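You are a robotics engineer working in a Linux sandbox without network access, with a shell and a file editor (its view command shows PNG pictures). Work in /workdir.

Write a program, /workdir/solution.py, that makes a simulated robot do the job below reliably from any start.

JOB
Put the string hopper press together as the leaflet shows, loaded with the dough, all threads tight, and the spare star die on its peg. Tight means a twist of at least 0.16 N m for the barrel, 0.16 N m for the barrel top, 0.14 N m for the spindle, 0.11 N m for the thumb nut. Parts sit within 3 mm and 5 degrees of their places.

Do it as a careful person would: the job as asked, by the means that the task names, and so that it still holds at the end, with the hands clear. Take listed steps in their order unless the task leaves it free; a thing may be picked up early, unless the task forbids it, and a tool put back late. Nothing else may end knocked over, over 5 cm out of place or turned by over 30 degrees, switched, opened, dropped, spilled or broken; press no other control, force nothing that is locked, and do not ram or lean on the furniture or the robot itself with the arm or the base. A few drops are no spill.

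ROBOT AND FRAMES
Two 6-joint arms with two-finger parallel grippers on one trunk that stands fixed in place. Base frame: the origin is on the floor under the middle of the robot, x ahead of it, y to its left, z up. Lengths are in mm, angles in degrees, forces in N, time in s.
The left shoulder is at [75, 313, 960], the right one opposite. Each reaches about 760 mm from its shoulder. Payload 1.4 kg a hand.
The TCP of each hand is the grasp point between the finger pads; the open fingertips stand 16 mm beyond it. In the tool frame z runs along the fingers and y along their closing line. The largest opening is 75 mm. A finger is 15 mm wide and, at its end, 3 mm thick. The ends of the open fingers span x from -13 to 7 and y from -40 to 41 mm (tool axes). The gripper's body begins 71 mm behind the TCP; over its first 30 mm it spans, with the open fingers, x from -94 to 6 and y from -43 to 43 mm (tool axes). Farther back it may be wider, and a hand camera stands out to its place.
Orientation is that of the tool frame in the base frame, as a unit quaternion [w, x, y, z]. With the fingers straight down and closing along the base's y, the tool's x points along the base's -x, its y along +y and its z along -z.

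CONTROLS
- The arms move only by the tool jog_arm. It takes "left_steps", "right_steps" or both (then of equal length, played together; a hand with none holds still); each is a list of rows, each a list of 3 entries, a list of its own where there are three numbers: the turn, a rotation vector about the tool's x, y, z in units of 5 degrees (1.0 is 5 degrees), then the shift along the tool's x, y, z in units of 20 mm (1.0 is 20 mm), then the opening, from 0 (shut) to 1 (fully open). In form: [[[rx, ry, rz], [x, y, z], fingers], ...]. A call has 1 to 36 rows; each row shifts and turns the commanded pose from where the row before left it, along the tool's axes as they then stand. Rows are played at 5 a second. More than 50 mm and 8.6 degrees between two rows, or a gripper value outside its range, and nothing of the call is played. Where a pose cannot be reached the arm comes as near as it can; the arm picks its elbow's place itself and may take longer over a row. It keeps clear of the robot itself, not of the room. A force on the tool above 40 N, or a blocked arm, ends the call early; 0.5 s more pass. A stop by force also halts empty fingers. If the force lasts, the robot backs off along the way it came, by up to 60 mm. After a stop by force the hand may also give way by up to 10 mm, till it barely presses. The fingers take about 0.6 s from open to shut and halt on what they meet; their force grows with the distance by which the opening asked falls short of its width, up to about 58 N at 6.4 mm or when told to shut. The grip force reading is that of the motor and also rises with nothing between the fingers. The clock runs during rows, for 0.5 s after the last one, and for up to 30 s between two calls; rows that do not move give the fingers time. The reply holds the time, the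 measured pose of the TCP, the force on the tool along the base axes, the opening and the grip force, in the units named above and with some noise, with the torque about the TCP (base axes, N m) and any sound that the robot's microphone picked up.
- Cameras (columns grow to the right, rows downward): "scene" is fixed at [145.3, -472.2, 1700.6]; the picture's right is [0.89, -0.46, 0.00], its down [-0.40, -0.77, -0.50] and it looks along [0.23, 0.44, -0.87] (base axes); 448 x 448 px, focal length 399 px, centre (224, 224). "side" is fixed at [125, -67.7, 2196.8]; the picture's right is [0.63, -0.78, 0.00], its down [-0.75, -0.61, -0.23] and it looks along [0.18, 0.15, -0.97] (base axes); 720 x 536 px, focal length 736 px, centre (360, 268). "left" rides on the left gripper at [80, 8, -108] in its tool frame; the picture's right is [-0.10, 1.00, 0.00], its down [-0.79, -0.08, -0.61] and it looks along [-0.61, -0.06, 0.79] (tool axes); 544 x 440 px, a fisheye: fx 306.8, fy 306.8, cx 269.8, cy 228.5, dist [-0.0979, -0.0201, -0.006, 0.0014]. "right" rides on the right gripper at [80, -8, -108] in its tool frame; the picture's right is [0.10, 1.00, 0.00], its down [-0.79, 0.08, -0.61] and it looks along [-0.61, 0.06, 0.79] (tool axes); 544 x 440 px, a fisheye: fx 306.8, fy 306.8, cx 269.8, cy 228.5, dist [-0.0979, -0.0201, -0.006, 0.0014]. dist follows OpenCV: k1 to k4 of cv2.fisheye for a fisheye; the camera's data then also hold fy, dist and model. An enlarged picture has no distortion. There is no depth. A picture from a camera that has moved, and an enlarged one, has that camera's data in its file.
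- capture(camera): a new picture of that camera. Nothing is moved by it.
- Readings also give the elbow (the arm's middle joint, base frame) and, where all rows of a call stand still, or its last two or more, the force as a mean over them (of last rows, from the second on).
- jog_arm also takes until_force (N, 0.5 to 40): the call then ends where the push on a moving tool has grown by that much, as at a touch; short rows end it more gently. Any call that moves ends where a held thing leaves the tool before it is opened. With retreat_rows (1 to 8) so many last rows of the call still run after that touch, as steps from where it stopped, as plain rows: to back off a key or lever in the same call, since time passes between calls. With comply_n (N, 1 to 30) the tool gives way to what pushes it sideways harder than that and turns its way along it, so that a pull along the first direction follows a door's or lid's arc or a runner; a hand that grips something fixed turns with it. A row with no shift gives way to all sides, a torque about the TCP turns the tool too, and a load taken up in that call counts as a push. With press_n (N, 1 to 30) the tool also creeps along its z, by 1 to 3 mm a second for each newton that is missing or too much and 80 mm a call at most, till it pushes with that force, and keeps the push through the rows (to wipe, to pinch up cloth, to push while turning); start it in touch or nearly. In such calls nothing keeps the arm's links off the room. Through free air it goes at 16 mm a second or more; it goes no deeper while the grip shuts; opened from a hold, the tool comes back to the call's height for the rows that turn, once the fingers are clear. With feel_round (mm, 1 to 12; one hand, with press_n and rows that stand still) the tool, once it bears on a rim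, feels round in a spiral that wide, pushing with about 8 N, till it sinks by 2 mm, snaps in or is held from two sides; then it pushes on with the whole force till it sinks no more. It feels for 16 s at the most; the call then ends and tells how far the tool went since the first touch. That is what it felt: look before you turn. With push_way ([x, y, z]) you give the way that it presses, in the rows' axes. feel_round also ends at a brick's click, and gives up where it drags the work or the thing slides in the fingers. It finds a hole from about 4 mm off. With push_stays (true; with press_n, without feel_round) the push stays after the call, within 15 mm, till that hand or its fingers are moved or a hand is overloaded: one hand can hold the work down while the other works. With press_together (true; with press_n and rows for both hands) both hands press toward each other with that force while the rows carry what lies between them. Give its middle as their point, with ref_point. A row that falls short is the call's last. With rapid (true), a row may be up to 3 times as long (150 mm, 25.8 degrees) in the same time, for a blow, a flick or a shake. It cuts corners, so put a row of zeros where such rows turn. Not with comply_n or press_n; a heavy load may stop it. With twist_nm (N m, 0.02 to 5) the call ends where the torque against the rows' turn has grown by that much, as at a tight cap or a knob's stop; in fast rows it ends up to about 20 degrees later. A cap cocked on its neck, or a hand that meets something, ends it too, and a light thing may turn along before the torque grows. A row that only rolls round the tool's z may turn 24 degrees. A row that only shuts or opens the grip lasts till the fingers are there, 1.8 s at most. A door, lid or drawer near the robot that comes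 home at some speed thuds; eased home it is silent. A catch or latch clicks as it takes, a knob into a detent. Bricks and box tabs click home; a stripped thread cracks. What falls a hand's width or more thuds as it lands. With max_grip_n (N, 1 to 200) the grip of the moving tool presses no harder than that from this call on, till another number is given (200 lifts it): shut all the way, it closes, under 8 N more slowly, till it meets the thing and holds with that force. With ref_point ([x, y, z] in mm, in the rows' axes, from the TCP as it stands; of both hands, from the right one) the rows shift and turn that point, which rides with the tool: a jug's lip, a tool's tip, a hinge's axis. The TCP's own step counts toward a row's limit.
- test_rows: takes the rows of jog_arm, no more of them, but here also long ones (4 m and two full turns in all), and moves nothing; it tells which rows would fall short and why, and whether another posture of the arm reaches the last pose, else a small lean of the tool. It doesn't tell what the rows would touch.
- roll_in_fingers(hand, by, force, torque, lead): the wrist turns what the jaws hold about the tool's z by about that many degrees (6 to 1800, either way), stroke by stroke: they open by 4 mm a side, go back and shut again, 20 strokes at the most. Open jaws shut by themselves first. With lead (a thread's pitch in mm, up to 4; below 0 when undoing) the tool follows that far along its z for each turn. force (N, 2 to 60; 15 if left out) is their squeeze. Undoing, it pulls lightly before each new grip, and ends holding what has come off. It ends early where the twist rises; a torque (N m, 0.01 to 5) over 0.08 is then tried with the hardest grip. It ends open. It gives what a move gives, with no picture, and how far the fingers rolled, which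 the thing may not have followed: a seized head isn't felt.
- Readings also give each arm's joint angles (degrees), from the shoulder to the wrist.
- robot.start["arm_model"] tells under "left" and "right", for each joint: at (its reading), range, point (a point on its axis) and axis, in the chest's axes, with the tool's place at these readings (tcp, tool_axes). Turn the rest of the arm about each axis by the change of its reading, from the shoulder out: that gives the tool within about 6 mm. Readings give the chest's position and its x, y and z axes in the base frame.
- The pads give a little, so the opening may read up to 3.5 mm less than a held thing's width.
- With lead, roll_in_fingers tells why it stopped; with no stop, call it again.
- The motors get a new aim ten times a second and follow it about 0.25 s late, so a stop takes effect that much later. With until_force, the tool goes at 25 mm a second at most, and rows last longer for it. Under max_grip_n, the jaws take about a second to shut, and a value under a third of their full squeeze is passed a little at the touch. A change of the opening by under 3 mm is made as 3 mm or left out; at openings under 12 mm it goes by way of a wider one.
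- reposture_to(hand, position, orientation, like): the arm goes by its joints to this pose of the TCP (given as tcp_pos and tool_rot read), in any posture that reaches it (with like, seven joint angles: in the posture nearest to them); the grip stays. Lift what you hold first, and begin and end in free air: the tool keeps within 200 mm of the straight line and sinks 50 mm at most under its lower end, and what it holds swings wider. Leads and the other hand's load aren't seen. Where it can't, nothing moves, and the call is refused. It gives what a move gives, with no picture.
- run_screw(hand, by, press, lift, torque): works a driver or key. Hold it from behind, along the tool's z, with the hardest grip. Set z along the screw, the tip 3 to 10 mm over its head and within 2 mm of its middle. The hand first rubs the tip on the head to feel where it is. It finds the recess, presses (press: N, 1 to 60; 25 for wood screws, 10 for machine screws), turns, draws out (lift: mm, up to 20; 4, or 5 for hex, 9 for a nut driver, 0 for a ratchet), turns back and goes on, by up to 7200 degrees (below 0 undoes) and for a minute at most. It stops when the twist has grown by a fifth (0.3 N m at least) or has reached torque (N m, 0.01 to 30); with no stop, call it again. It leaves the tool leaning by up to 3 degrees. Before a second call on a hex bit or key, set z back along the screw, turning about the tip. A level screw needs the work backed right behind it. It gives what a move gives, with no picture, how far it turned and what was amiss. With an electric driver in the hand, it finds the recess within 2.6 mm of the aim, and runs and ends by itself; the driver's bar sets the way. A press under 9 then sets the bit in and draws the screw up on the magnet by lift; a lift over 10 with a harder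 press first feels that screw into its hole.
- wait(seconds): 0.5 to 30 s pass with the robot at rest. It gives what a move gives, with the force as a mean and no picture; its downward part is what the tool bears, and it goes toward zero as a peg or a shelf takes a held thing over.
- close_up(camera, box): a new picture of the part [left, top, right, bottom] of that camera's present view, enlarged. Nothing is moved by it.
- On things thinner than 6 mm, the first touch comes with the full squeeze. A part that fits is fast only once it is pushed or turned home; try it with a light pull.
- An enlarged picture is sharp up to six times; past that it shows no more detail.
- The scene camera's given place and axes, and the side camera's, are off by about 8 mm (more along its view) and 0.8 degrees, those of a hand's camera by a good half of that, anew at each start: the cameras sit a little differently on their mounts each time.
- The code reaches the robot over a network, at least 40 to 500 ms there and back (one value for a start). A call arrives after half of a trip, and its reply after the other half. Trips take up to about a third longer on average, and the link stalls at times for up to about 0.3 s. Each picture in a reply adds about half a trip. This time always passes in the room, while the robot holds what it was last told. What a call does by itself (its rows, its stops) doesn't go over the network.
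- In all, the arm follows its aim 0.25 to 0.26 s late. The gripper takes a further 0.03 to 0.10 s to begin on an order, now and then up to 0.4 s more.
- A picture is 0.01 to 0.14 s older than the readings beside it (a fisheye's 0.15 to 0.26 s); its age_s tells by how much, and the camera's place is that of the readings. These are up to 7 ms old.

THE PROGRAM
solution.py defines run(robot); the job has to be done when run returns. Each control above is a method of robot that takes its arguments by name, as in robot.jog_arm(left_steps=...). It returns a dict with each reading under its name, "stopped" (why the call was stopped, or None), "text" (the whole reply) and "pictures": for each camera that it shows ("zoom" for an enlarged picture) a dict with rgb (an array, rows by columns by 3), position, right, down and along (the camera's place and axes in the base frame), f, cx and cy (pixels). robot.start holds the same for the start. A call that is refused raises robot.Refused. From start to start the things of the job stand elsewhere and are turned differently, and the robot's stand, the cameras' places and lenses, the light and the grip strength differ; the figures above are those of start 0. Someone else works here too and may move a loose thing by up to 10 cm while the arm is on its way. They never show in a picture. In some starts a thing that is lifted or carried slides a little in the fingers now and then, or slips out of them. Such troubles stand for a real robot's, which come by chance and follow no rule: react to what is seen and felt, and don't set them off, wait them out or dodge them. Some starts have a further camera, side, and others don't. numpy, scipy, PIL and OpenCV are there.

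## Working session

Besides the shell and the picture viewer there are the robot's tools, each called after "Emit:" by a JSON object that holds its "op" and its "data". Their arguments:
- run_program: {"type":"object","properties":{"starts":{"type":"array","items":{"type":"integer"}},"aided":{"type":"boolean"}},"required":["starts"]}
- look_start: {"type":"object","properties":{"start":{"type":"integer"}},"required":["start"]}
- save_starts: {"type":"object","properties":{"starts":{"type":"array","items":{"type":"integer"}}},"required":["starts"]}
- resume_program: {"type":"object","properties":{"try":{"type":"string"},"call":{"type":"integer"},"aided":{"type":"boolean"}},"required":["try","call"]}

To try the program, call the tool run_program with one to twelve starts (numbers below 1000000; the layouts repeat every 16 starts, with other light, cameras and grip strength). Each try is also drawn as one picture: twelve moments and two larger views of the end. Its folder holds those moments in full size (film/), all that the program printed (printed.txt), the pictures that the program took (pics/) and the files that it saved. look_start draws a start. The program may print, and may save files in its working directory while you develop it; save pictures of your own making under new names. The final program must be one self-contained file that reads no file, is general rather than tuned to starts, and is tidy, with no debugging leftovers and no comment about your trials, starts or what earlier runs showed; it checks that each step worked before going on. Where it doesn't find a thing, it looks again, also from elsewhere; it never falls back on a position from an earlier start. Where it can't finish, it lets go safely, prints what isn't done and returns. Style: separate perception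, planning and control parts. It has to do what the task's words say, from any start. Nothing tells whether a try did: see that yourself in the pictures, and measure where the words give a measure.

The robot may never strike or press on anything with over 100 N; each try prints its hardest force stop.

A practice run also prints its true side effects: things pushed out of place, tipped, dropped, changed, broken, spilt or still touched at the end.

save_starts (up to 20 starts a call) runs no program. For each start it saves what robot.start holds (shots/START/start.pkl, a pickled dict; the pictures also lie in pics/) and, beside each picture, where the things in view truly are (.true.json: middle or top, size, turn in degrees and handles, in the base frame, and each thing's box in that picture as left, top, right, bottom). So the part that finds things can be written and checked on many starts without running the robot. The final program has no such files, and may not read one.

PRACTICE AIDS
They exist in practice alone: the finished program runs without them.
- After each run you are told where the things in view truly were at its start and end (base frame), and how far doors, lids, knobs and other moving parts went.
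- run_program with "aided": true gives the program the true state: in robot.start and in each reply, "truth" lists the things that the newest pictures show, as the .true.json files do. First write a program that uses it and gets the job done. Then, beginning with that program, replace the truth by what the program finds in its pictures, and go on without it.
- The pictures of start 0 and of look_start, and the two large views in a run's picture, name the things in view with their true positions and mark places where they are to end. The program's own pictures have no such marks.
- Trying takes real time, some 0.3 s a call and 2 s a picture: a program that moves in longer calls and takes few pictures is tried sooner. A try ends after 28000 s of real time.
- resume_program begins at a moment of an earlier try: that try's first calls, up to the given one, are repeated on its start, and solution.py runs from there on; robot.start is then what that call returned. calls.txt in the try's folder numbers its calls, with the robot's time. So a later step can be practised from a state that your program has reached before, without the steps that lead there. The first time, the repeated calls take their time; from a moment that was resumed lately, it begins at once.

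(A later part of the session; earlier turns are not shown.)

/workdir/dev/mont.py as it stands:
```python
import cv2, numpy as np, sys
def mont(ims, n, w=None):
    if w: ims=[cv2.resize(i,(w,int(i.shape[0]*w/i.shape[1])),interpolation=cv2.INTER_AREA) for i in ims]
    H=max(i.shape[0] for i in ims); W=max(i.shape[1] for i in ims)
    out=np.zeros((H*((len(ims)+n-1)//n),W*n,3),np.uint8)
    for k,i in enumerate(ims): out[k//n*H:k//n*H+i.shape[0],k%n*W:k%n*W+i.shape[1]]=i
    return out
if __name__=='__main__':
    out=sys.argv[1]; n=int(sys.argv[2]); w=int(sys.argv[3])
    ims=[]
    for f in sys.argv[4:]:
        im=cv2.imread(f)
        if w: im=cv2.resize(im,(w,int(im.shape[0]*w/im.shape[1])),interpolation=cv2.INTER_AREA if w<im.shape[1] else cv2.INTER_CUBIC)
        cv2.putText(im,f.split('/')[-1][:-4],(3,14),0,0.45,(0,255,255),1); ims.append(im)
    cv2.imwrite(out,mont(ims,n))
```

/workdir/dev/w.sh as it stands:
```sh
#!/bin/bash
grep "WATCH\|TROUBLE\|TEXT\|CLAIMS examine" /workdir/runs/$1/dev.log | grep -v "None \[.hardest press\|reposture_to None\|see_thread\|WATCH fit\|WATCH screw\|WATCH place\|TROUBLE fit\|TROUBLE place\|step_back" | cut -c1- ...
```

```bash
cd /workdir; cat src/40_plan.py
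```

```text
# ======================================================================
# Planning: postures, grasps and paths
# ======================================================================

STRAIGHT_ELBOW, BENT_ELBOW, STEADY_ELBOW = 20.0, 50.0, 75.0
TILTS, STEEP_TILTS = range(-40, 50, 5), range(-55, 75, 5)
TRAVEL_ROOM = 30.0
LONGEST_STROKE = 150.0
RISE = 15.0         # how far over its mouth a part is brought before it is lined up


def hand_pose(tip, yaw, tilt):
    """The tool's pose with the fingertips at a point, tilted from down toward the bearing yaw."""
    axes = rotation((0, 0, yaw)) @ rotation((0, 180 - tilt, 0))
    return pose(tip - axes @ FINGERTIP, axes)


def hand_yaw(tool):
    return bearing(tool[:3, 1]) - 90


def hand_tilt(tool):
    return np.degrees(np.arctan2(tool[:3, 2] @ heading(hand_yaw(tool)), -tool[2, 2]))


def backed(tool, distance):
    """The tool's pose drawn back along its fingers."""
    return shifted(tool, -distance * tool[:3, 2])


def outward(arm, point):
    return bearing(point - arm.foot)


def reach(arm, tool, near=None, margin=3.0):
    """Joint angles for a pose of the tool that keep a margin to the limits, or None."""
    low, high = arm.chain.low + margin, arm.chain.high - margin
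    low[2] = max(low[2], STRAIGHT_ELBOW + 2 * margin)
    if near is None:
        swing = np.sign(arm.chain.axes[0, 2]) * outward(arm, tool[:3, 3])
        near = np.array([swing, 35, 85, 50, 90, 0.0])
    return solve_joints(arm.forward, tool, near, low, high)


def clearance(world, arm, joints, gap, without=None, tips=True):
    """The least room between the arm with its load and the table, its things or the trunk."""
    tool, _, places, _ = arm.forward(joints)
    balls = hand_balls(5 * round(gap / 5))
    balls = balls if tips else balls[balls[:, 2] < 4]
    fingers = tool[:3, 2]
    motor = places[4] + 25 * unit(np.cross(fingers, np.cross(places[4] - places[5], fingers)))
    points = np.vstack([apply(tool, balls[:, :3]), np.linspace(places[2], places[4], 5), motor])
    radii = np.r_[balls[:, 3], [45] * 5, 44]
    if arm.held and tips:
        corners = np.vstack(Group(arm.held.shapes, tool @ arm.hold).hulls())[::2]
        points, radii = np.vstack([points, corners]), np.r_[radii, np.zeros(len(corners))]
    room = min((points[:, 2] - radii).min() - world.table - TRAY_FLOOR,
               (TRUNK.distance(points) - radii).min(), 60)
    for body in world.obstacles(without):
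        near = np.linalg.norm(points[:, :2] - body.position[:2], axis=1) - radii < 130 + room
        if near.any():
            room = min(room, (body.distance(points[near]) - radii[near]).min())
    return room


def straight_path(arm, goal, step=15.0, whole=True):
    """Joint angles that take the hand along a straight line to a pose, or as far as it can go."""
    start, joints, path = arm.tool, arm.joints, []
    twist = difference(goal, start)
    count = 1 + int(max(norm(twist[:3]) / step, norm(twist[3:]) / 8))
    for share in np.arange(1, count + 1) / count:
        joints = reach(arm, nudged(start, share * twist), joints, margin=0.5)
        if joints is None and (whole or not path):
            raise Trouble("a pose is out of reach")
        if joints is None:
            break
        path.append(joints)
    return path


def raised(arm, joints, height):
    """The posture with the hand lifted to a height, and drawn in if it must be."""
    tool = arm.forward(joints)[0]
    inward = -heading(outward(arm, tool[:3, 3]))
    for drawn in range(0, 200, 20):
        lifted = shifted(tool, UP * max(height - tool[2, 3], 0) + inward * drawn)
        posture = reach(arm, lifted, joints)
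        if posture is not None:
            return posture
    return joints


def free_path(world, arm, goal):
    """Joint angles that lead to the goal posture over the things on the table.

    Near its two ends, which may lie close to something, the path needs less room.
    """
    gap = max(arm.gap, arm.asked_gap)
    ends = np.array([arm.forward(joints)[0][:3, 3] for joints in (arm.joints, goal)])
    rooms = np.array([clearance(world, arm, joints, gap) - 2 for joints in (arm.joints, goal)])

    def spare_room(joints):
        aside = np.linalg.norm(arm.forward(joints)[0][:2, 3] - ends[:, :2], axis=1)
        return clearance(world, arm, joints, gap) - min(TRAVEL_ROOM, *(rooms + 0.6 * aside))

    best = (-np.inf, [goal])
    for height in np.r_[0, np.arange(ends[:, 2].min() + 25, world.table + 380, 25)]:
        path = [*(raised(arm, end, height) for end in (arm.joints, goal) if height), goal]
        spare = np.inf
        for a, b in zip([arm.joints, *path], path):
            for joints in np.linspace(a, b, 3 + int(np.abs(b - a).max() / 2.5))[1:-1]:
                if spare > best[0]:
                    spare = min(spare, spare_room(joints))
        if spare >= 0:
            return path
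        best = max(best, (spare, path), key=lambda item: item[0])
    if best[0] < 12 - TRAVEL_ROOM:
        raise Trouble("there is no free way for the arm")
    return best[1]


def vantage(world, arm, point, distance, turn=0.0, tilt=10.0, roll=0.0, below=10.0):
    """A posture in which the camera sees a point from a distance, clear of the fingertips."""
    eye = arm.mount[:3, 3]
    sight = rotation((0, below, 0)) @ unit(FINGERTIP - eye)
    for more in range(0, 45, 5):
        for share in (1.0, 0.6):
            tool = hand_pose(np.zeros(3), outward(arm, point) + turn * share, tilt + more)
            tool = tool @ pose(turn=(roll * share, 0, 0))
            tool = shifted(tool, point - apply(tool, eye + sight * distance))
            joints = reach(arm, tool, margin=5)
            if joints is not None and clearance(world, arm, joints, FULL_GAP) > 40:
                return joints
    return None


def rate_posture(world, arm, tip, yaw, tilt, gap, rise, without=None):
    """What it costs to work at a point with this hand pose, coming from rise mm above.

    At the press, where no part is left out, the fine work wants the elbow bent further.
    """
    joints = reach(arm, hand_pose(tip, yaw, tilt), margin=6)
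    if joints is None:
        return np.inf
    above = reach(arm, hand_pose(tip + UP * rise, yaw, tilt), joints, 4)
    if above is None:
        return np.inf
    room = clearance(world, arm, joints, gap, without, tips=False)
    stretch = max(BENT_ELBOW - min(joints[2], above[2]), 0)
    stretch += 0.5 * max(STEADY_ELBOW - joints[2], 0) * (without is None)
    return np.inf if room < 3 else 1.5 * max(14 - room, 0) + 0.5 * stretch


def best_yaw(world, arm, tip, yaws, *posture):
    """The cheapest of some bearings (cost, yaw) for the hand, its posture's cost included.

    Bearings that have been tried at this place cost more.
    """
    tried = np.array([yaw for place, yaw in world.tried if norm((place - tip)[:2]) < 20])
    best = (np.inf, None)
    for cost, yaw in sorted(yaws):
        cost += 8 * np.exp(-(wrap(tried - yaw) / 20) ** 2).sum()
        if cost < best[0]:
            best = min(best, (cost + rate_posture(world, arm, tip, yaw, *posture), yaw),
                       key=lambda item: item[0])
    return best


def rate_yaws(arm, point, yaws=None):
    """These bearings, or all, each with a cost for turning the hand from straight out."""
    straight = outward(arm, point)
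    yaws = straight + np.arange(-105, 106, 15) if yaws is None else yaws
    return [(0.08 * abs(wrap(yaw - straight)), yaw) for yaw in yaws]


def grip_on(kind, frame):
    return kind.waist if has_fallen(frame) else kind.grip


def hover_height(kind, grip):
    """How far from its grip the hand waits before it comes down on a part."""
    return kind.radius + 25 if grip is kind.waist else max(kind.height - grip.height + 15, 28)


def lean_toward(frame, yaw):
    """How far a part leans toward a bearing. The hand's tilt must grow by that to right it."""
    return np.degrees(np.arctan2(frame[:3, 2] @ heading(yaw), frame[2, 2]))


def crosswise(kind, frame):
    """The bearing that the hand must have, or have reversed, to grip a part; None if any does."""
    if kind is HANDLE:
        return yaw_of(frame)
    return bearing(frame[:3, 2]) if abs(frame[2, 2]) < 0.99 else None


def grasp_pose(kind, frame, yaw, tilt):
    """The tool's pose for gripping a loose part, from about this bearing."""
    across = crosswise(kind, frame)
    yaw = yaw if across is None else yaw + wrap(across - yaw, 180)
    if has_fallen(frame):
        return backed(hand_pose(apply(frame, UP * kind.waist.height), yaw, tilt), -7)
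    height = kind.grip.height_at(tilt + lean_toward(frame, yaw))
    return hand_pose(apply(frame, UP * height), yaw, tilt)


def stances(arm, kind, frame):
    """The ways to face a loose part: bearings with their costs, and its lean toward them."""
    point, across = frame[:3, 3], crosswise(kind, frame)
    if across is None:
        leans = (-180, 180) if has_fallen(frame) else (0,)
        return [(rate_yaws(arm, point), lean) for lean in leans]
    return [(rate_yaws(arm, point, [yaw]), lean_toward(frame, yaw))
            for yaw in (across, across + 180)]


def remoteness(arm, frame):
    """The cost of working far from the shoulder, where the hand's pose is known less well."""
    return 0.05 * norm((arm.foot - frame[:3, 3])[:2])


def rate_grasp(world, arm, kind, yaws, tilt):
    """The cheapest of some bearings for gripping a loose part with this tilt, after its cost."""
    frame = world.loose[kind]
    grip, tip = grip_on(kind, frame), apply(grasp_pose(kind, frame, yaws[0][1], tilt), FINGERTIP)
    return best_yaw(world, arm, tip, yaws, tilt, grip.opening, hover_height(kind, grip), kind)


def plan_seating(world, arm, kind, tilt):
    """The cost and the bearing of the hand for bringing a part to its seat."""
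    tip = apply(world.stand, (*kind.seat[:2], kind.release + kind.grip.height_at(tilt)))
    if kind is HANDLE:
        square = yaw_of(world.stand @ world.fitted[SPINDLE])
        yaws = rate_yaws(arm, tip, square + np.arange(0, 360, 90))
    elif kind.pitch:
        # The hand comes wound back, with as long a first stroke before it as it can have.
        yaws = [(0.12 * (60 - back), outward(arm, tip) + back) for back in range(60, 10, -10)]
    else:
        yaws = rate_yaws(arm, tip)
    rise = RISE + kind.mouth - kind.release
    return best_yaw(world, arm, tip, yaws, tilt, kind.grip.width + 8, rise)


def plan_grasp(world, arms, kind):
    """The arm, its bearing and its tilt for taking a part so that it can bring it to its seat.

    The spindle cannot be stood up on the tray, so the hand may bring it at a steeper tilt.
    """
    frame, steepest, best = world.loose[kind], 70 if kind is SPINDLE else 46, (np.inf, None)
    for arm in sorted(arms, key=lambda arm: remoteness(arm, frame)):
        far = remoteness(arm, frame)
        for yaws, lean in stances(arm, kind, frame):
            for tilt in sorted(TILTS, key=lambda tilt: abs(tilt + lean - kind.tilt)):
                cost = far + 0.4 * abs(tilt + lean - kind.tilt)
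                if cost < best[0] and -3 < tilt + lean < steepest:
                    cost += plan_seating(world, arm, kind, tilt + lean)[0]
                    if cost < best[0]:
                        more, yaw = rate_grasp(world, arm, kind, yaws, tilt)
                        best = min(best, (cost + more, (arm, yaw, tilt)), key=lambda item: item[0])
    return best[1]


def release_options(world, arm, kind):
    """Places, bearings and tilts at which the hand can let go of a fallen part, with their costs.

    At a steep tilt the hand has to stay a little higher.
    """
    lift, options = UP * (grip_on(kind, world.loose[kind]).width / 2 - 4), []
    places = sorted(world.level_places(kind), key=lambda place: norm(place - arm.foot))[:2]
    for place, turn, tilt in product(places, (-105, -75, 0, 75, 105), STEEP_TILTS):
        yaw = outward(arm, place) + turn
        for drop in (-3, 9, 21):
            cost = rate_posture(world, arm, place + lift + UP * drop, yaw, tilt, FULL_GAP, 35, kind)
            if cost < np.inf:
                options.append((cost + 25 * drop / kind.radius, (place + UP * drop, yaw, tilt)))
    return options


def rate_release(arm, kind, place, yaw, lean):
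    """What it costs to let go of a part that leans so far toward the bearing yaw.

    Best of all it comes to stand. Else it should lie with its head across the arm's line and
    a little toward the robot, from where the hand can turn it farthest.
    """
    tipping = np.degrees(np.arctan2(kind.radius, kind.height / 2))
    if abs(lean) < 0.85 * tipping and not kind.holder:
        return 0.7 * abs(lean)
    head = abs(wrap(yaw + 180 * (lean < 0) - outward(arm, place)))
    return min(60 + 0.5 * rest + 2 * abs(abs(lean) - rest) + 0.5 * abs(head - 105)
               for rest in kind.leans)


def plan_righting(world, arms, kind):
    """A grasp of a fallen part, and the place, bearing and tilt for setting it down again."""
    best = (np.inf, None, None)
    for arm in arms:
        releases, far = release_options(world, arm, kind), remoteness(arm, world.loose[kind])
        for (yaws, lean), tilt in product(stances(arm, kind, world.loose[kind]), STEEP_TILTS):
            cost, yaw = rate_grasp(world, arm, kind, yaws, tilt)
            for more, (place, facing, final) in releases if cost < np.inf else ():
                total = far + 0.5 * (cost + more) + rate_release(arm, kind, place, facing,
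                                                                 tilt + lean - final)
                if total < best[0]:
                    best = total, (arm, yaw, tilt), (place, facing, final)
    if best[0] == np.inf:
        raise Trouble(f"the {kind.name} cannot be reached")
    return best[1:]


def carrying_pose(arm, point, yaw):
    """The tool's pose that holds its part upright on a point, with the hand at a bearing."""
    tool = turned(arm.tool, -lean_of(arm.tool @ arm.hold), point)
    tool = turned(tool, UP * (yaw - hand_yaw(tool)), point)
    return shifted(tool, point - (tool @ arm.hold)[:3, 3])


def resting_pose(arm, place, yaw, tilt):
    """The tool's pose that sets its part on a place: upright, or else with this tilt."""
    if tilt is None:
        return carrying_pose(arm, place, yaw)
    tool = hand_pose(place, yaw, tilt)
    return shifted(tool, UP * (place - footing(arm.held, tool @ arm.hold)))


def stroke_range(world, arm, tool):
    """How far the hand can turn either way about the press's axis from this pose."""
    axis, limits = world.stand[:3, 3], []
    straight = wrap(outward(arm, axis) - hand_yaw(tool))
    for step in (-5, 5):
        angle, joints = straight, reach(arm, turned(tool, UP * straight, axis))
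        while joints is not None and abs(angle - straight) < LONGEST_STROKE:
            joints = reach(arm, turned(tool, UP * (angle + step), axis), joints, 9)
            angle += step * (joints is not None)
        limits.append(angle)
    return limits


def plan_strokes(world, arm, tip, wanted, hover):
    """The least tilt at which the hand can turn this far about a point, and its two end bearings.

    The less it is tilted, the truer the reading of the twist.
    """
    plans, straight = [(-np.inf, 0, 0, 0)], outward(arm, tip)
    for tilt in range(10, 50, 5):
        tool = hand_pose(tip, straight, tilt)
        if reach(arm, backed(tool, hover), margin=5) is not None:
            low, high = stroke_range(world, arm, tool)
            merit = min(high - low, wanted) - 1.5 * tilt
            plans.append((merit, tilt, straight + low, straight + high))
    _, tilt, low, high = max(plans)
    if high - low < 20:
        raise Trouble("the thread is out of reach")
    return tilt, low, high


def plan_drag(world, arms):
    """The shift over the bare table that brings the stand nearest to both arms."""
    x, length, width, corner = PLATE
    rim = np.array(slab(x, 0, 0, length, width, corner, 3))
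    rim = apply(world.stand, np.vstack([np.linspace(a, b, 1 + int(norm(b - a) / 10), endpoint=False)
                                        for a, b in zip(rim, np.roll(rim, -1, 0))]))[:, :2]
    cells = np.c_[world.cells.reshape(-1, 2), np.full(world.bare.size, world.table + 6)]
    under = (world.press().distance(cells) < 14).reshape(world.bare.shape)
    bare = cv2.morphologyEx((world.bare | under).astype(np.uint8), cv2.MORPH_CLOSE, np.ones((2, 2)))
    room = cv2.distanceTransform(bare, cv2.DIST_L2, 5) * world.CELL

    def room_at(shift):
        places = (rim + shift - world.cells[0, 0]) / world.CELL
        return pick_pixels(room, places[:, ::-1]).min()

    def cost(shift):
        ring = world.stand[:2, 3] + shift
        far = {side: norm(ring - arm.foot[:2]) for side, arm in arms.items()}
        return max(far["right"], far["left"] - 40, 400) + 0.05 * norm(shift)

    shifts = [np.array([dx, dy], float) for dx in range(-260, 1, 10) for dy in range(-120, 121, 10)]
    for shift in sorted(shifts, key=cost):
        if cost(shift) > cost(np.zeros(2)) - 15:
            break
        if all(room_at(shift * share) >= 8 + 10 * min(2 * share, 1)
               for share in np.linspace(1, 0.1, 10)):
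            return np.r_[shift, 0]
    return None
```

```bash
cd /workdir; ls runs/063_start36 | head -50; ls runs/063_start36/pics | tail -50; dev/w.sh 063_start36 200 | head -60; grep CLAIMS runs/063_start36/dev.log | head -20
```

```text
calls.txt
dev.log
film
film.png
looks.pkl
pics
printed.txt
raw.log
solution.py
v0102.jpg
v0103.jpg
v0112.jpg
v0113.jpg
v0153.jpg
v0157.jpg
v0198.jpg
v0202.jpg
v0243.jpg
v0247.jpg
v0288.jpg
v0292.jpg
v0333.jpg
v0337.jpg
v0378.jpg
v0382.jpg
881_zoom.json
881_zoom.png
890_left.json
890_left.png
893_left.json
893_left.png
896_left.json
896_left.png
899_left.json
899_left.png
902_left.json
902_left.png
907_right.json
907_right.png
910_right.json
910_right.png
914_right.json
914_right.png
917_right.json
917_right.png
920_right.json
920_right.png
924_zoom.json
924_zoom.png
927_zoom.json
927_zoom.png
936_left.json
936_left.png
939_left.json
939_left.png
942_left.json
942_left.png
945_left.json
945_left.png
949_left.json
949_left.png
954_right.json
954_right.png
957_right.json
957_right.png
960_right.json
960_right.png
963_right.json
963_right.png
966_right.json
966_right.png
970_zoom.json
970_zoom.png
973_zoom.json
973_zoom.png
[95] TEXT wait None ['stops so far: 1, the hardest at 40 N']
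[97] TEXT jog_arm None ['stops so far: 1, the hardest at 40 N']
[98] TEXT jog_arm None ['stops so far: 1, the hardest at 40 N']
[99] WATCH locate star die  off [ 76. 329.] z 1 yaw -98 tilt 22 stand [381. 141.] 20 
[101] TEXT jog_arm None ['stops so far: 1, the hardest at 40 N']
[103] TROUBLE take star die the star die is not where it was ([374.0, 439.0, 734.0], [721.0, 747.0], -78.0, 22)
[105] TEXT jog_arm None ['stops so far: 1, the hardest at 40 N']
[106] TEXT jog_arm None ['stops so far: 1, the hardest at 40 N']
[108] TEXT jog_arm None ['stops so far: 1, the hardest at 40 N']
[109] WATCH locate star die  off [ 76. 329.] z 1 yaw -98 tilt 22 stand [381. 141.] 20 
[110] TEXT jog_arm None ['stops so far: 1, the hardest at 40 N']
[111] TEXT jog_arm None ['stops so far: 1, the hardest at 40 N']
[113] TROUBLE take star die the star die is not where it was ([374.0, 439.0, 734.0], [721.0, 747.0], -78.0, 22)
[115] TEXT jog_arm None ['stops so far: 1, the hardest at 40 N']
[116] TEXT jog_arm None ['stops so far: 1, the hardest at 40 N']
[118] TEXT jog_arm None ['stops so far: 1, the hardest at 40 N']
[121] TEXT jog_arm None ['stops so far: 1, the hardest at 40 N']
[123] CLAIMS examine star die False ([374.0, 439.0, 734.0], [721.0, 747.0], -78.0, 22)
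[125] TEXT jog_arm None ['stops so far: 1, the hardest at 40 N']
[128] TEXT jog_arm None ['stops so far: 1, the hardest at 40 N']
[131] TEXT jog_arm None ['stops so far: 1, the hardest at 40 N']
[134] TEXT jog_arm None ['stops so far: 1, the hardest at 40 N']
[136] TEXT jog_arm None ['stops so far: 1, the hardest at 40 N']
[139] TEXT jog_arm None ['stops so far: 1, the hardest at 40 N']
[142] TEXT jog_arm None ['stops so far: 1, the hardest at 40 N']
[145] TEXT jog_arm None ['stops so far: 1, the hardest at 40 N']
[148] TEXT jog_arm None ['stops so far: 1, the hardest at 40 N']
[149] TROUBLE locate star die the star die is not to be seen ([374.0, 439.0, 734.0], [721.0, 747.0], -78.0, 22)
[151] TEXT jog_arm None ['stops so far: 1, the hardest at 40 N']
[152] TEXT jog_arm None ['stops so far: 1, the hardest at 40 N']
[155] TEXT jog_arm None ['stops so far: 1, the hardest at 40 N']
[157] TEXT wait None ['stops so far: 1, the hardest at 40 N']
[157] TROUBLE confirm star die the star die is not in its seat ([374.0, 439.0, 734.0], [721.0, 747.0], -78.0, 22)
[159] TEXT jog_arm None ['stops so far: 1, the hardest at 40 N']
[160] TEXT jog_arm None ['stops so far: 1, the hardest at 40 N']
[162] TEXT jog_arm None ['stops so far: 1, the hardest at 40 N']
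[164] TEXT jog_arm None ['stops so far: 1, the hardest at 40 N']
[167] TEXT jog_arm None ['stops so far: 1, the hardest at 40 N']
[170] TEXT jog_arm None ['stops so far: 1, the hardest at 40 N']
[173] TEXT jog_arm None ['stops so far: 1, the hardest at 40 N']
[176] TEXT jog_arm None ['stops so far: 1, the hardest at 40 N']
[179] TEXT jog_arm None ['stops so far: 1, the hardest at 40 N']
[181] TEXT jog_arm None ['stops so far: 1, the hardest at 40 N']
[184] TEXT jog_arm None ['stops so far: 1, the hardest at 40 N']
[187] TEXT jog_arm None ['stops so far: 1, the hardest at 40 N']
[190] TEXT jog_arm None ['stops so far: 1, the hardest at 40 N']
[193] TEXT jog_arm None ['stops so far: 1, the hardest at 40 N']
[194] TROUBLE locate star die the star die is not to be seen ([374.0, 439.0, 734.0], [721.0, 747.0], -78.0, 22)
[196] TEXT jog_arm None ['stops so far: 1, the hardest at 40 N']
[197] TEXT jog_arm None ['stops so far: 1, the hardest at 40 N']
[200] TEXT jog_arm None ['stops so far: 1, the hardest at 40 N']
[202] TEXT wait None ['stops so far: 1, the hardest at 40 N']
[202] TROUBLE confirm star die the star die is not in its seat ([374.0, 439.0, 734.0], [721.0, 747.0], -78.0, 22)
[204] TEXT jog_arm None ['stops so far: 1, the hardest at 40 N']
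[205] TEXT jog_arm None ['stops so far: 1, the hardest at 40 N']
[207] TEXT jog_arm None ['stops so far: 1, the hardest at 40 N']
[209] TEXT jog_arm None ['stops so far: 1, the hardest at 40 N']
[212] TEXT jog_arm None ['stops so far: 1, the hardest at 40 N']
[215] TEXT jog_arm None ['stops so far: 1, the hardest at 40 N']
[218] TEXT jog_arm None ['stops so far: 1, the hardest at 40 N']
[99] CLAIMS piston 0.91(11) thumb nut 0.75(10) spindle 0.95(13) star die 0.89(23) brass die 0.69(21) barrel 0.89(14) dough 0.65(23) barrel top 0.76(24) cross handle 0.69(12)
[109] CLAIMS piston 0.91(11) thumb nut 0.75(10) spindle 0.95(13) star die 0.55(23) brass die 0.70(21) barrel 0.89(14) dough 0.69(24) barrel top 0.78(24) cross handle 0.69(12)
[119] CLAIMS piston 0.91(11) thumb nut 0.75(10) spindle 0.95(13) star die 0.32(23) brass die 0.70(21) barrel 0.89(14) dough 0.69(23) barrel top 0.75(24) cross handle 0.69(12)
[122] CLAIMS piston 0.91(11) thumb nut 0.75(10) spindle 0.95(13) cross handle 0.69(12) star die 0.29(22) brass die 0.77(19) barrel 0.62(14) dough 0.72(22) barrel top 0.69(22)
[123] CLAIMS examine star die False ([374.0, 439.0, 734.0], [721.0, 747.0], -78.0, 22)
[126] CLAIMS piston 0.91(11) thumb nut 0.75(10) spindle 0.95(13) brass die 0.83(21) barrel 0.62(14) dough 0.72(22) barrel top 0.77(24) cross handle 0.69(12)
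[129] CLAIMS thumb nut 0.75(10) spindle 0.95(13) brass die 0.83(21) barrel 0.62(14) dough 0.64(23) piston 0.91(11) barrel top 0.77(23) cross handle 0.69(12)
[132] CLAIMS brass die 0.83(21) barrel 0.59(15) dough 0.75(21) piston 0.63(11) barrel top 0.70(21) spindle 0.95(13) cross handle 0.69(12) thumb nut 0.75(10)
[137] CLAIMS dough 0.75(21) brass die 0.83(21) barrel 0.85(13) piston 0.74(9) barrel top 0.70(21) spindle 0.67(13) cross handle 0.75(12) thumb nut 0.82(9)
[140] CLAIMS brass die 0.83(21) barrel 0.87(14) dough 0.75(21) piston 0.88(10) barrel top 0.70(21) spindle 0.47(13) cross handle 0.68(12) thumb nut 0.88(10)
[143] CLAIMS brass die 0.83(21) barrel 0.82(14) dough 0.75(21) piston 0.64(9) barrel top 0.70(21) spindle 0.54(14) cross handle 0.73(13) thumb nut 0.61(10)
[146] CLAIMS brass die 0.83(21) barrel 0.77(12) dough 0.75(21) piston 0.83(8) barrel top 0.70(21) spindle 0.42(15) cross handle 0.65(10) thumb nut 0.77(8)
[149] CLAIMS dough 0.75(21) thumb nut 0.77(8) brass die 0.83(21) barrel 0.85(15) piston 0.83(8) barrel top 0.70(21) spindle 0.32(15) cross handle 0.72(14)
[165] CLAIMS thumb nut 0.77(8) piston 0.83(8) spindle 0.32(15) cross handle 0.72(14) brass die 0.83(21) barrel 0.85(15) dough 0.68(24) barrel top 0.74(25)
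[168] CLAIMS thumb nut 0.77(8) piston 0.83(8) spindle 0.32(15) cross handle 0.72(14) brass die 0.83(21) barrel 0.59(15) dough 0.75(23) barrel top 0.68(23)
[171] CLAIMS thumb nut 0.77(8) piston 0.83(8) spindle 0.32(15) brass die 0.85(22) barrel 0.59(15) dough 0.75(23) barrel top 0.74(26) cross handle 0.72(14)
[174] CLAIMS thumb nut 0.77(8) spindle 0.32(15) brass die 0.82(21) barrel 0.59(15) dough 0.67(23) piston 0.83(8) barrel top 0.72(23) cross handle 0.72(14)
[177] CLAIMS brass die 0.82(21) barrel 0.57(13) dough 0.74(20) piston 0.58(8) barrel top 0.77(20) spindle 0.32(15) cross handle 0.72(14) thumb nut 0.77(8)
[182] CLAIMS brass die 0.82(21) barrel 0.84(14) dough 0.74(20) piston 0.82(10) barrel top 0.77(20) spindle 0.48(17) cross handle 0.70(13) thumb nut 0.82(10)
[185] CLAIMS brass die 0.82(21) barrel 0.87(13) dough 0.74(20) piston 0.86(10) barrel top 0.77(20) spindle 0.58(12) cross handle 0.69(12) thumb nut 0.92(9)
```

```bash
cd /workdir; cat src/30_fit.py
```

```text
# ======================================================================
# Perception: pictures, and fitting models to their edges
# ======================================================================

PIXEL_MIDDLE = 0.5
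FIELD_ANGLE = 1.25      # radians off a camera's axis up to which its lens model is trusted
EDGE_CONTRAST = 12.0
FAINTEST_EDGE = 0.2
EDGE_NOISE = 1.2        # pixels


def camera_pose(picture):
    axes = np.array([picture["right"], picture["down"], picture["along"]], float).T
    return pose(picture["position"], Rotation.from_matrix(axes).as_matrix())


def pick_pixels(image, pixels):
    """The image's channels at pixels of any array shape, interpolated."""
    flat = np.asarray(pixels, np.float32).reshape(-1, 2)
    padded = np.resize(flat, (len(flat) // 512 + 1, 512, 2))
    values = cv2.remap(image, padded, None, cv2.INTER_LINEAR, borderMode=cv2.BORDER_REPLICATE)
    values = values.reshape(len(padded) * 512, -1)
    return values[:len(flat)].reshape(*pixels.shape[:-1], values.shape[1])


def ramp(values, low, high):
    return np.clip((values - low) / (high - low), 0, 1)


class View:
    """A picture, with the pose of its camera and the things known to stand before it."""

    def __init__(self, picture, frame=None):
        self.rgb = picture["rgb"]
        self.height, self.width = self.rgb.shape[:2]
        self.f = float(picture["f"])
        self.centre = np.array([picture["cx"], picture["cy"]], float) - PIXEL_MIDDLE
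        self.dist = np.array(picture["dist"], float) if "dist" in picture else None
        self.pose = camera_pose(picture) if frame is None else frame
        self.screens = []
        self.smoothed, self.classes = {}, {}

    @property
    def eye(self):
        return self.pose[:3, 3]

    def bend(self, angle):
        k1, k2, k3, k4 = self.dist
        square = angle * angle
        return angle * (1 + square * (k1 + square * (k2 + square * (k3 + square * k4))))

    def project(self, points):
        """Pixels of points in the base frame; far outside the picture for those not in sight."""
        local = apply(inverse(self.pose), np.atleast_2d(points))
        radial = np.maximum(np.hypot(local[:, 0], local[:, 1]), 1e-9)
        angle = np.arctan2(radial, local[:, 2])
        limited = np.minimum(angle, FIELD_ANGLE)
        spread = np.tan(limited) if self.dist is None else self.bend(limited)
        spread = np.where(angle > FIELD_ANGLE, 20.0, spread)
        return self.centre + local[:, :2] * (self.f * spread / radial)[:, None]

    def rays(self, pixels):
        flat = (np.atleast_2d(pixels) - self.centre) / self.f
        if self.dist is not None:
            radial = np.maximum(np.linalg.norm(flat, axis=1), 1e-9)
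            angles = np.linspace(0, FIELD_ANGLE, 200)
            flat = flat * (np.tan(np.interp(radial, self.bend(angles), angles)) / radial)[:, None]
        return unit(np.c_[flat, np.ones(len(flat))]) @ self.pose[:3, :3].T

    def on_level(self, pixels, z):
        """Where the sight lines through these pixels meet the height z."""
        rays = self.rays(pixels)
        return self.eye + rays * ((z - self.eye[2]) / np.minimum(rays[:, 2], -1e-6))[:, None]

    def inside(self, pixels, margin=2):
        return ((pixels >= margin) & (pixels <= (self.width - 1 - margin,
                                                 self.height - 1 - margin))).all(-1)

    def shows(self, points):
        return self.inside(self.project(points)) & ~Group(self.screens).hides(points, self.eye)

    def scale(self, point):
        """Pixels for a millimetre at this point."""
        return self.f / norm(point - self.eye)

    def sample(self, pixels, blur=0.8):
        """Colours at these pixels, with the dark tones stretched."""
        if blur not in self.smoothed:
            tones = 100 * np.log(self.rgb.astype(np.float32) + 60)
            self.smoothed[blur] = cv2.GaussianBlur(tones, (0, 0), blur)
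        return pick_pixels(self.smoothed[blur], pixels)

    def colour(self, *names):
        """How much each pixel belongs to one of these colour classes, from 0 to 1."""
        if not self.classes:
            rgb = cv2.GaussianBlur(self.rgb.astype(np.float32), (0, 0), 0.8) + 4
            hue, saturation, value = cv2.split(cv2.cvtColor(rgb, cv2.COLOR_RGB2HSV))
            hue = wrap(hue)
            green = ramp(rgb[..., 1] / np.maximum(rgb[..., 0], rgb[..., 2]), 1.04, 1.10)
            self.classes = {
                "green": green * ramp(value, 35, 55),
                "red": ramp(abs(hue - 3), 15, 9) * ramp(saturation, 0.32, 0.45),
                "wood": ramp(abs(hue - 22), 15, 10) * ramp(saturation, 0.3, 0.4),
                "brass": ramp(abs(hue - 43), 22, 15) * ramp(saturation, 0.36, 0.5),
                "pale": ramp(saturation, 0.34, 0.24) * ramp(value, 100, 135) * (1 - green)}
        return np.max([self.classes[name] for name in names], 0).astype(np.float32)

    def stencil(self, *names):
        """The same view, with these colour classes white and all else black."""
        view = copy(self)
        view.rgb, view.smoothed = np.dstack([200 * self.colour(*names)] * 3), {}
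        return view

    @cached_property
    def blind(self):
        """The pixels in which the hand or what it holds is in the way."""
        size = (self.width // 6, self.height // 6)
        pixels = (np.stack(np.meshgrid(*map(np.arange, size)), -1).reshape(-1, 2) + 0.5) * 6
        hidden = Group(self.screens).hides(self.eye + 400 * self.rays(pixels), self.eye)
        mask = cv2.dilate(hidden.reshape(size[::-1]).astype(np.float32), np.ones((2, 2)))
        return cv2.resize(mask, (self.width, self.height))

    def silhouette(self, body):
        mask = np.zeros((self.height, self.width), np.uint8)
        for hull in body.hulls():
            corners = np.round(16 * self.project(hull)).astype(np.int32)
            cv2.fillConvexPoly(mask, cv2.convexHull(corners), 1, cv2.LINE_8, 4)
        return mask


class Outline:
    """The edges of one body that one view should show."""

    def __init__(self, view, body, obstacles=(), spacing=5.0):
        self.view, self.body = view, body
        step = max(spacing / view.scale(body.position), 0.5)
        points, tangents = body.edges(view.eye, step)
        seen = view.inside(view.project(points), 4)
        seen[seen] = ~Group([body, *obstacles]).hides(points[seen], view.eye)
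        self.points = apply(inverse(body.pose), points[seen])
        self.tangents = tangents[seen] @ body.pose[:3, :3]

    def __len__(self):
        return len(self.points)

    def place(self):
        """The edge points in the base frame, their pixels, and the edges' normals there."""
        points = apply(self.body.pose, self.points)
        pixels = self.view.project(points)
        ahead = self.view.project(points + 0.1 * self.tangents @ self.body.pose[:3, :3].T)
        along = unit(ahead - pixels)
        return points, pixels, np.c_[-along[:, 1], along[:, 0]]

    def contrast(self, pixels, normals, blur):
        """How strongly the picture changes across the edges at these pixels, from 0 to 1."""
        along = normals[..., ::-1] * (1, -1) * 1.5 * blur
        change = sum(self.view.sample(pixels + 0.7 * blur * normals + k * along, blur)
                     - self.view.sample(pixels - 0.7 * blur * normals + k * along, blur)
                     for k in (-1, 1))
        strength = np.linalg.norm(change, axis=-1) / 2
        return strength / (strength + EDGE_CONTRAST) * self.view.inside(pixels)

    def offsets(self, reach):
        """For each point, the way along its normal to the likeliest edge, and its worth."""
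        _, pixels, normals = self.place()
        blur = 0.8 if reach < 5 else 1.4 if reach < 10 else 2.4
        count = np.ceil(reach / blur * 1.6)
        steps = np.arange(-count, count + 1) * blur / 1.6
        strength = self.contrast(pixels[:, None] + steps[:, None] * normals[:, None],
                                 normals[:, None], blur)
        before, middle, after = strength[:, :-2], strength[:, 1:-1], strength[:, 2:]
        peak = (middle >= before) & (middle > after) & (middle > FAINTEST_EDGE)
        way = steps[1:-1] + (blur / 3.2) * (before - after) / np.minimum(
            before - 2 * middle + after, -1e-6)
        merit = np.where(peak, middle * np.exp(-2.0 * (steps[1:-1] / reach) ** 2), 0)
        rows, best = np.arange(len(pixels)), merit.argmax(1)
        return way[rows, best] * peak[rows, best], (middle * peak)[rows, best]

    def support(self, reach=2.0):
        """The share of the edge points that have an edge of the picture close by."""
        if len(self) < 8:
            return 0.0
        way, worth = self.offsets(max(reach, 2.0) + 1)
        return float(np.mean((worth > 0) & (np.abs(way) < reach)))

    def best_shift(self, reach):
        """The shift in the picture, up to reach pixels, that suits the edges best."""
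        _, pixels, normals = self.place()
        every = slice(None, None, max(1, len(pixels) // 150))
        shift = np.zeros(2)
        while reach > 2:
            blur = 0.8 if reach < 12 else 1.4 if reach < 24 else 2.4 if reach < 100 else 4.0
            count = np.ceil(reach / blur / 1.5)
            line = np.arange(-count, count + 1) * blur * 1.5
            grid = shift + np.stack(np.meshgrid(line, line), -1).reshape(-1, 2)
            scores = self.contrast(pixels[every] + grid[:, None], normals[None, every], blur)
            shift = grid[scores.mean(1).argmax()]
            reach = 0 if blur == 0.8 else 2.5 * blur
        return shift


@dataclass
class Fit:
    """Where a body was seen, how surely, and the share of its edges that bear it out."""

    pose: np.ndarray
    covariance: np.ndarray
    support: float


def fit_edges(view, expected, spread, obstacles=(), slide=0.0, reach=8.0, start=None):
    """Moves a body from its expected pose, or from start, till it lies on the picture's edges.

    spread is the expected pose's covariance, or its six standard deviations. The body is first
    slid across the picture by up to slide mm; then edges are sought up to reach pixels away.
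    """
    covariance = np.asarray(spread, float)
    covariance = covariance if covariance.ndim == 2 else np.diag(covariance ** 2)
    prior = np.linalg.inv(covariance)
    body = Group(expected.shapes, expected.pose if start is None else start)
    obstacles = [*view.screens, *obstacles]
    outline = Outline(view, body, obstacles)
    if slide and len(outline) >= 8:
        middle = outline.place()[0].mean(0)
        shift = outline.best_shift(min(slide * view.scale(middle), 160))
        ray = view.rays(view.project(middle) + shift)[0]
        body.pose = shifted(body.pose, view.eye + ray * norm(middle - view.eye) - middle)
    reaches = [r for r in (20, 14, 10, 7, 5, 3, 2, 2) if r <= reach]
    for stage, radius in enumerate(reaches):
        if stage == len(reaches) - 2 or (stage == 0 and slide) or radius == 10:
            outline = Outline(view, body, obstacles)
        if len(outline) < 8:
            return Fit(expected.pose, covariance, 0.0)
        _, pixels, normals = outline.place()
        way, worth = outline.offsets(radius)
        found = pixels + way[:, None] * normals
        for _ in range(3):
            points = apply(body.pose, outline.points)
            pixels = view.project(points)
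            gradient = np.stack([((view.project(points + 0.05 * axis) - pixels) * normals).sum(1)
                                 for axis in np.eye(3)], 1) / 0.05
            rates = np.c_[gradient, np.radians(np.cross(points - body.position, gradient))]
            miss = ((found - pixels) * normals).sum(1)
            weight = worth / (1 + (3 * miss / radius) ** 2) ** 2 / max(EDGE_NOISE, radius / 2) ** 2
            matrix = prior + rates.T @ (rates * weight[:, None])
            vector = prior @ difference(expected.pose, body.pose) + rates.T @ (miss * weight)
            body.pose = nudged(body.pose, np.linalg.solve(matrix, vector))
    return Fit(body.pose, np.linalg.inv(matrix), outline.support())


def fit_in_depth(view, expected, spread, obstacles, slide, enough):
    """Like fit_edges, but from nearer and farther starts too, till the support is enough."""
    sight, best = unit(expected.position - view.eye), None
    for share in (0, -0.5, 0.5, -1, 1):
        start = shifted(expected.pose, share * slide * sight)
        seen = fit_edges(view, expected, spread, obstacles, slide, 20, start)
        best = seen if best is None or seen.support > best.support else best
        if best.support > enough:
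            break
    return best
```

```bash
cd /workdir; ls runs/063_start36/pics | head -24; python3 dev/mont.py /tmp/m.jpg 3 520 runs/063_start36/pics/681_left.png runs/063_start36/pics/684_zoom.png runs/063_start36/pics/685_zoom.png runs/063_start36/v0102.jpg runs/063_start36/v0103.jpg runs/063_start36/v0113.jpg; grep -E '^\[(99|10[0-9]|11[0-3])\]' runs/063_start36/dev.log | cut -c1-220 | head -40
```

```text
681_left.json
681_left.png
684_zoom.json
684_zoom.png
685_zoom.json
685_zoom.png
691_left.json
691_left.png
694_zoom.json
694_zoom.png
695_zoom.json
695_zoom.png
702_left.json
702_left.png
705_left.json
705_left.png
706_zoom.json
706_zoom.png
709_left.json
709_left.png
712_left.json
712_left.png
715_left.json
715_left.png
[99] CLAIMS piston 0.91(11) thumb nut 0.75(10) spindle 0.95(13) star die 0.89(23) brass die 0.69(21) barrel 0.89(14) dough 0.65(23) barrel top 0.76(24) cross handle 0.69(12)
[99] WATCH locate star die  off [ 76. 329.] z 1 yaw -98 tilt 22 stand [381. 141.] 20 
[100] TEXT reposture_to None ['stops so far: 1, the hardest at 40 N']
[100] l relax<travel t674 tip [449.7 400.6 953.7] lag [ 0.01  0.    0.09  0.05 -0.08 -0.06] mv [-0.01 -0.   -0.09 -0.05  0.08  0.06] b [0. 0. 0. 0. 0. 0.] gap 70.6 0.1 f [0.7 0.7 0.2] m [-0.01, 0.01, -0.01]
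[101] TEXT jog_arm None ['stops so far: 1, the hardest at 40 N']
[101] l follow<travel t678 tip [354.  448.5 755.8] lag [-0.19  0.64  0.24  0.13 -0.14 -0.5 ] mv [-11.03  -1.36  50.86 -46.48  -6.86 -42.02] b [0. 0. 0. 0. 0. 0.] gap 70.6 0.1 f [-0.  -0.7  2.7] m [0.01, 0.01, 0.05]
[102] fit fit_in_depth sup 0.26 d [-1.08 -2.89  1.76  0.01  0.    0.  ] sd [0.4  0.14 0.71 0.39 0.37 0.01]
[102] fit fit_in_depth sup 0.25 d [-1.46 -2.6   2.46  0.02  0.01 -0.  ] sd [0.41 0.13 0.72 0.39 0.37 0.01]
[102] fit fit_in_depth sup 0.26 d [-0.84 -3.03  1.3   0.03  0.01 -0.  ] sd [0.39 0.13 0.7  0.38 0.37 0.01]
[102] fit fit_in_depth sup 0.25 d [-1.39 -2.63  2.35  0.02 -0.   -0.  ] sd [0.42 0.15 0.74 0.39 0.38 0.01]
[102] fit fit_in_depth sup 0.26 d [-0.35 -3.3   0.43  0.03  0.01 -0.  ] sd [0.4  0.15 0.7  0.38 0.37 0.01]
[103] fit fit_in_depth sup 0.50 d [-1.5  -2.58  2.76  0.03  0.02 -0.  ] sd [0.81 0.28 1.36 0.39 0.39 0.01]
[103] fit fit_in_depth sup 0.44 d [-4.78 -1.93 10.66  0.05  0.04 -0.  ] sd [0.75 0.23 1.11 0.39 0.39 0.01]
[103] fit fit_in_depth sup 0.48 d [-1.04 -2.98  1.85  0.    0.    0.  ] sd [0.8  0.29 1.34 0.39 0.39 0.01]
[103] fit fit_in_depth sup 0.44 d [-4.56 -1.98 10.41  0.05  0.04  0.  ] sd [0.79 0.24 1.16 0.39 0.39 0.01]
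[103] fit fit_in_depth sup 0.42 d [ 4.09 -5.54 -7.57 -0.    0.02  0.  ] sd [1.1  0.48 1.92 0.4  0.39 0.01]
[103] TROUBLE take star die the star die is not where it was ([374.0, 439.0, 734.0], [721.0, 747.0], -78.0, 22)
[103] TROUBLE fit star die the star die is not where it was ([374.0, 439.0, 734.0], [721.0, 747.0], -78.0, 22)
[104] TEXT reposture_to None ['stops so far: 1, the hardest at 40 N']
[104] l relax<step_back t680 tip [354.1 448.4 756.2] lag [-0.02  0.08 -0.02 -0.02  0.01 -0.01] mv [ 0.02 -0.08  0.02  0.02 -0.01  0.01] b [ 0.  -0.  -0.1  0.1  0.  -0. ] gap 70.6 0.0 f [ 0.2 -1.  -0.5] m [-0.01, 0.02, 0.
[105] TEXT jog_arm None ['stops so far: 1, the hardest at 40 N']
[105] l set_gap<step_back t681 tip [354.2 448.3 756.1] lag [-0.07  0.06 -0.02 -0.01 -0.04 -0.03] mv [ 0.05  0.02 -0.   -0.01  0.05  0.02] b [ 0.  -0.  -0.1  0.1  0.  -0. ] gap 74.6 0.0 f [ 0.3  0.2 -0. ] m [0.0, 0.01, 0.
[106] TEXT jog_arm None ['stops so far: 1, the hardest at 40 N']
[106] l follow<slide t683 tip [348.9 448.4 785.3] lag [-0.35 -0.78 -0.53  0.33 -0.07 -0.63] mv [-0.43 -4.86 -0.92  6.01 -0.04 -0.2 ] b [ 0.  -0.  -0.1  0.1  0.  -0. ] gap 74.6 0.1 f [ 0.1 -0.4 -3.5] m [0.04, -0.06, 0.03]
[106] WATCH step_back None  None 
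[107] TEXT reposture_to None ['stops so far: 1, the hardest at 40 N']
[107] l relax<travel t684 tip [348.7 448.  785. ] lag [-0.08 -0.06  0.   -0.03 -0.08 -0.09] mv [ 0.08  0.06 -0.    0.03  0.08  0.09] b [-0.  -0.  -0.1  0.1  0.  -0. ] gap 74.6 0.0 f [ 1.4 -0.7 -0.5] m [-0.03, 0.01, 0.0]
[108] TEXT jog_arm None ['stops so far: 1, the hardest at 40 N']
[108] l follow<travel t687 tip [450.5 399.2 954.5] lag [ 0.31  0.47  0.11 -0.17  0.49  0.57] mv [ 11.39   7.16 -51.61  41.75   6.4   41.4 ] b [-0. -0. -0.  0.  0. -0.] gap 74.6 0.0 f [-6.2 -0.8 -3. ] m [-0.02, -0.05, -0.
[109] CLAIMS piston 0.91(11) thumb nut 0.75(10) spindle 0.95(13) star die 0.55(23) brass die 0.70(21) barrel 0.89(14) dough 0.69(24) barrel top 0.78(24) cross handle 0.69(12)
[109] WATCH locate star die  off [ 76. 329.] z 1 yaw -98 tilt 22 stand [381. 141.] 20 
[110] TEXT jog_arm None ['stops so far: 1, the hardest at 40 N']
[110] l relax<travel t689 tip [450.5 399.3 955.3] lag [ 0.    0.04  0.11 -0.1  -0.08 -0.17] mv [-0.   -0.05 -0.11  0.1   0.08  0.17] b [ 0.  -0.1  0.1 -0.1  0.   0. ] gap 70.6 0.0 f [-1.3 -0.1 -0.6] m [0.02, -0.04, 0.0]
[111] TEXT jog_arm None ['stops so far: 1, the hardest at 40 N']
[111] l follow<travel t694 tip [351.7 447.1 755.8] lag [-0.12  0.74  0.03 -0.24  0.26  0.11] mv [-14.75  -2.43  52.76 -40.36  10.04  89.11] b [ 0. -0.  0. -0.  0.  0.] gap 70.6 0.0 f [-0.  -0.3  2.8] m [-0.08, 0.06, -0.0
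[112] fit fit_in_depth sup 0.31 d [-2.17 -1.8  -6.78  0.01  0.05 -0.  ] sd [0.1  0.21 0.44 0.39 0.36 0.01]
[112] fit fit_in_depth sup 0.31 d [-2.17 -1.8  -6.8   0.01  0.05 -0.  ] sd [0.1  0.21 0.44 0.39 0.36 0.01]
[112] fit fit_in_depth sup 0.31 d [-2.17 -1.81 -6.78  0.01  0.05 -0.  ] sd [0.1  0.21 0.44 0.39 0.36 0.01]
[112] fit fit_in_depth sup 0.26 d [-1.81 -3.39 -4.19  0.01  0.06 -0.  ] sd [0.12 0.37 0.63 0.39 0.37 0.01]
[112] fit fit_in_depth sup 0.31 d [-2.17 -1.8  -6.79  0.01  0.05 -0.  ] sd [0.1  0.21 0.44 0.39 0.36 0.01]
```

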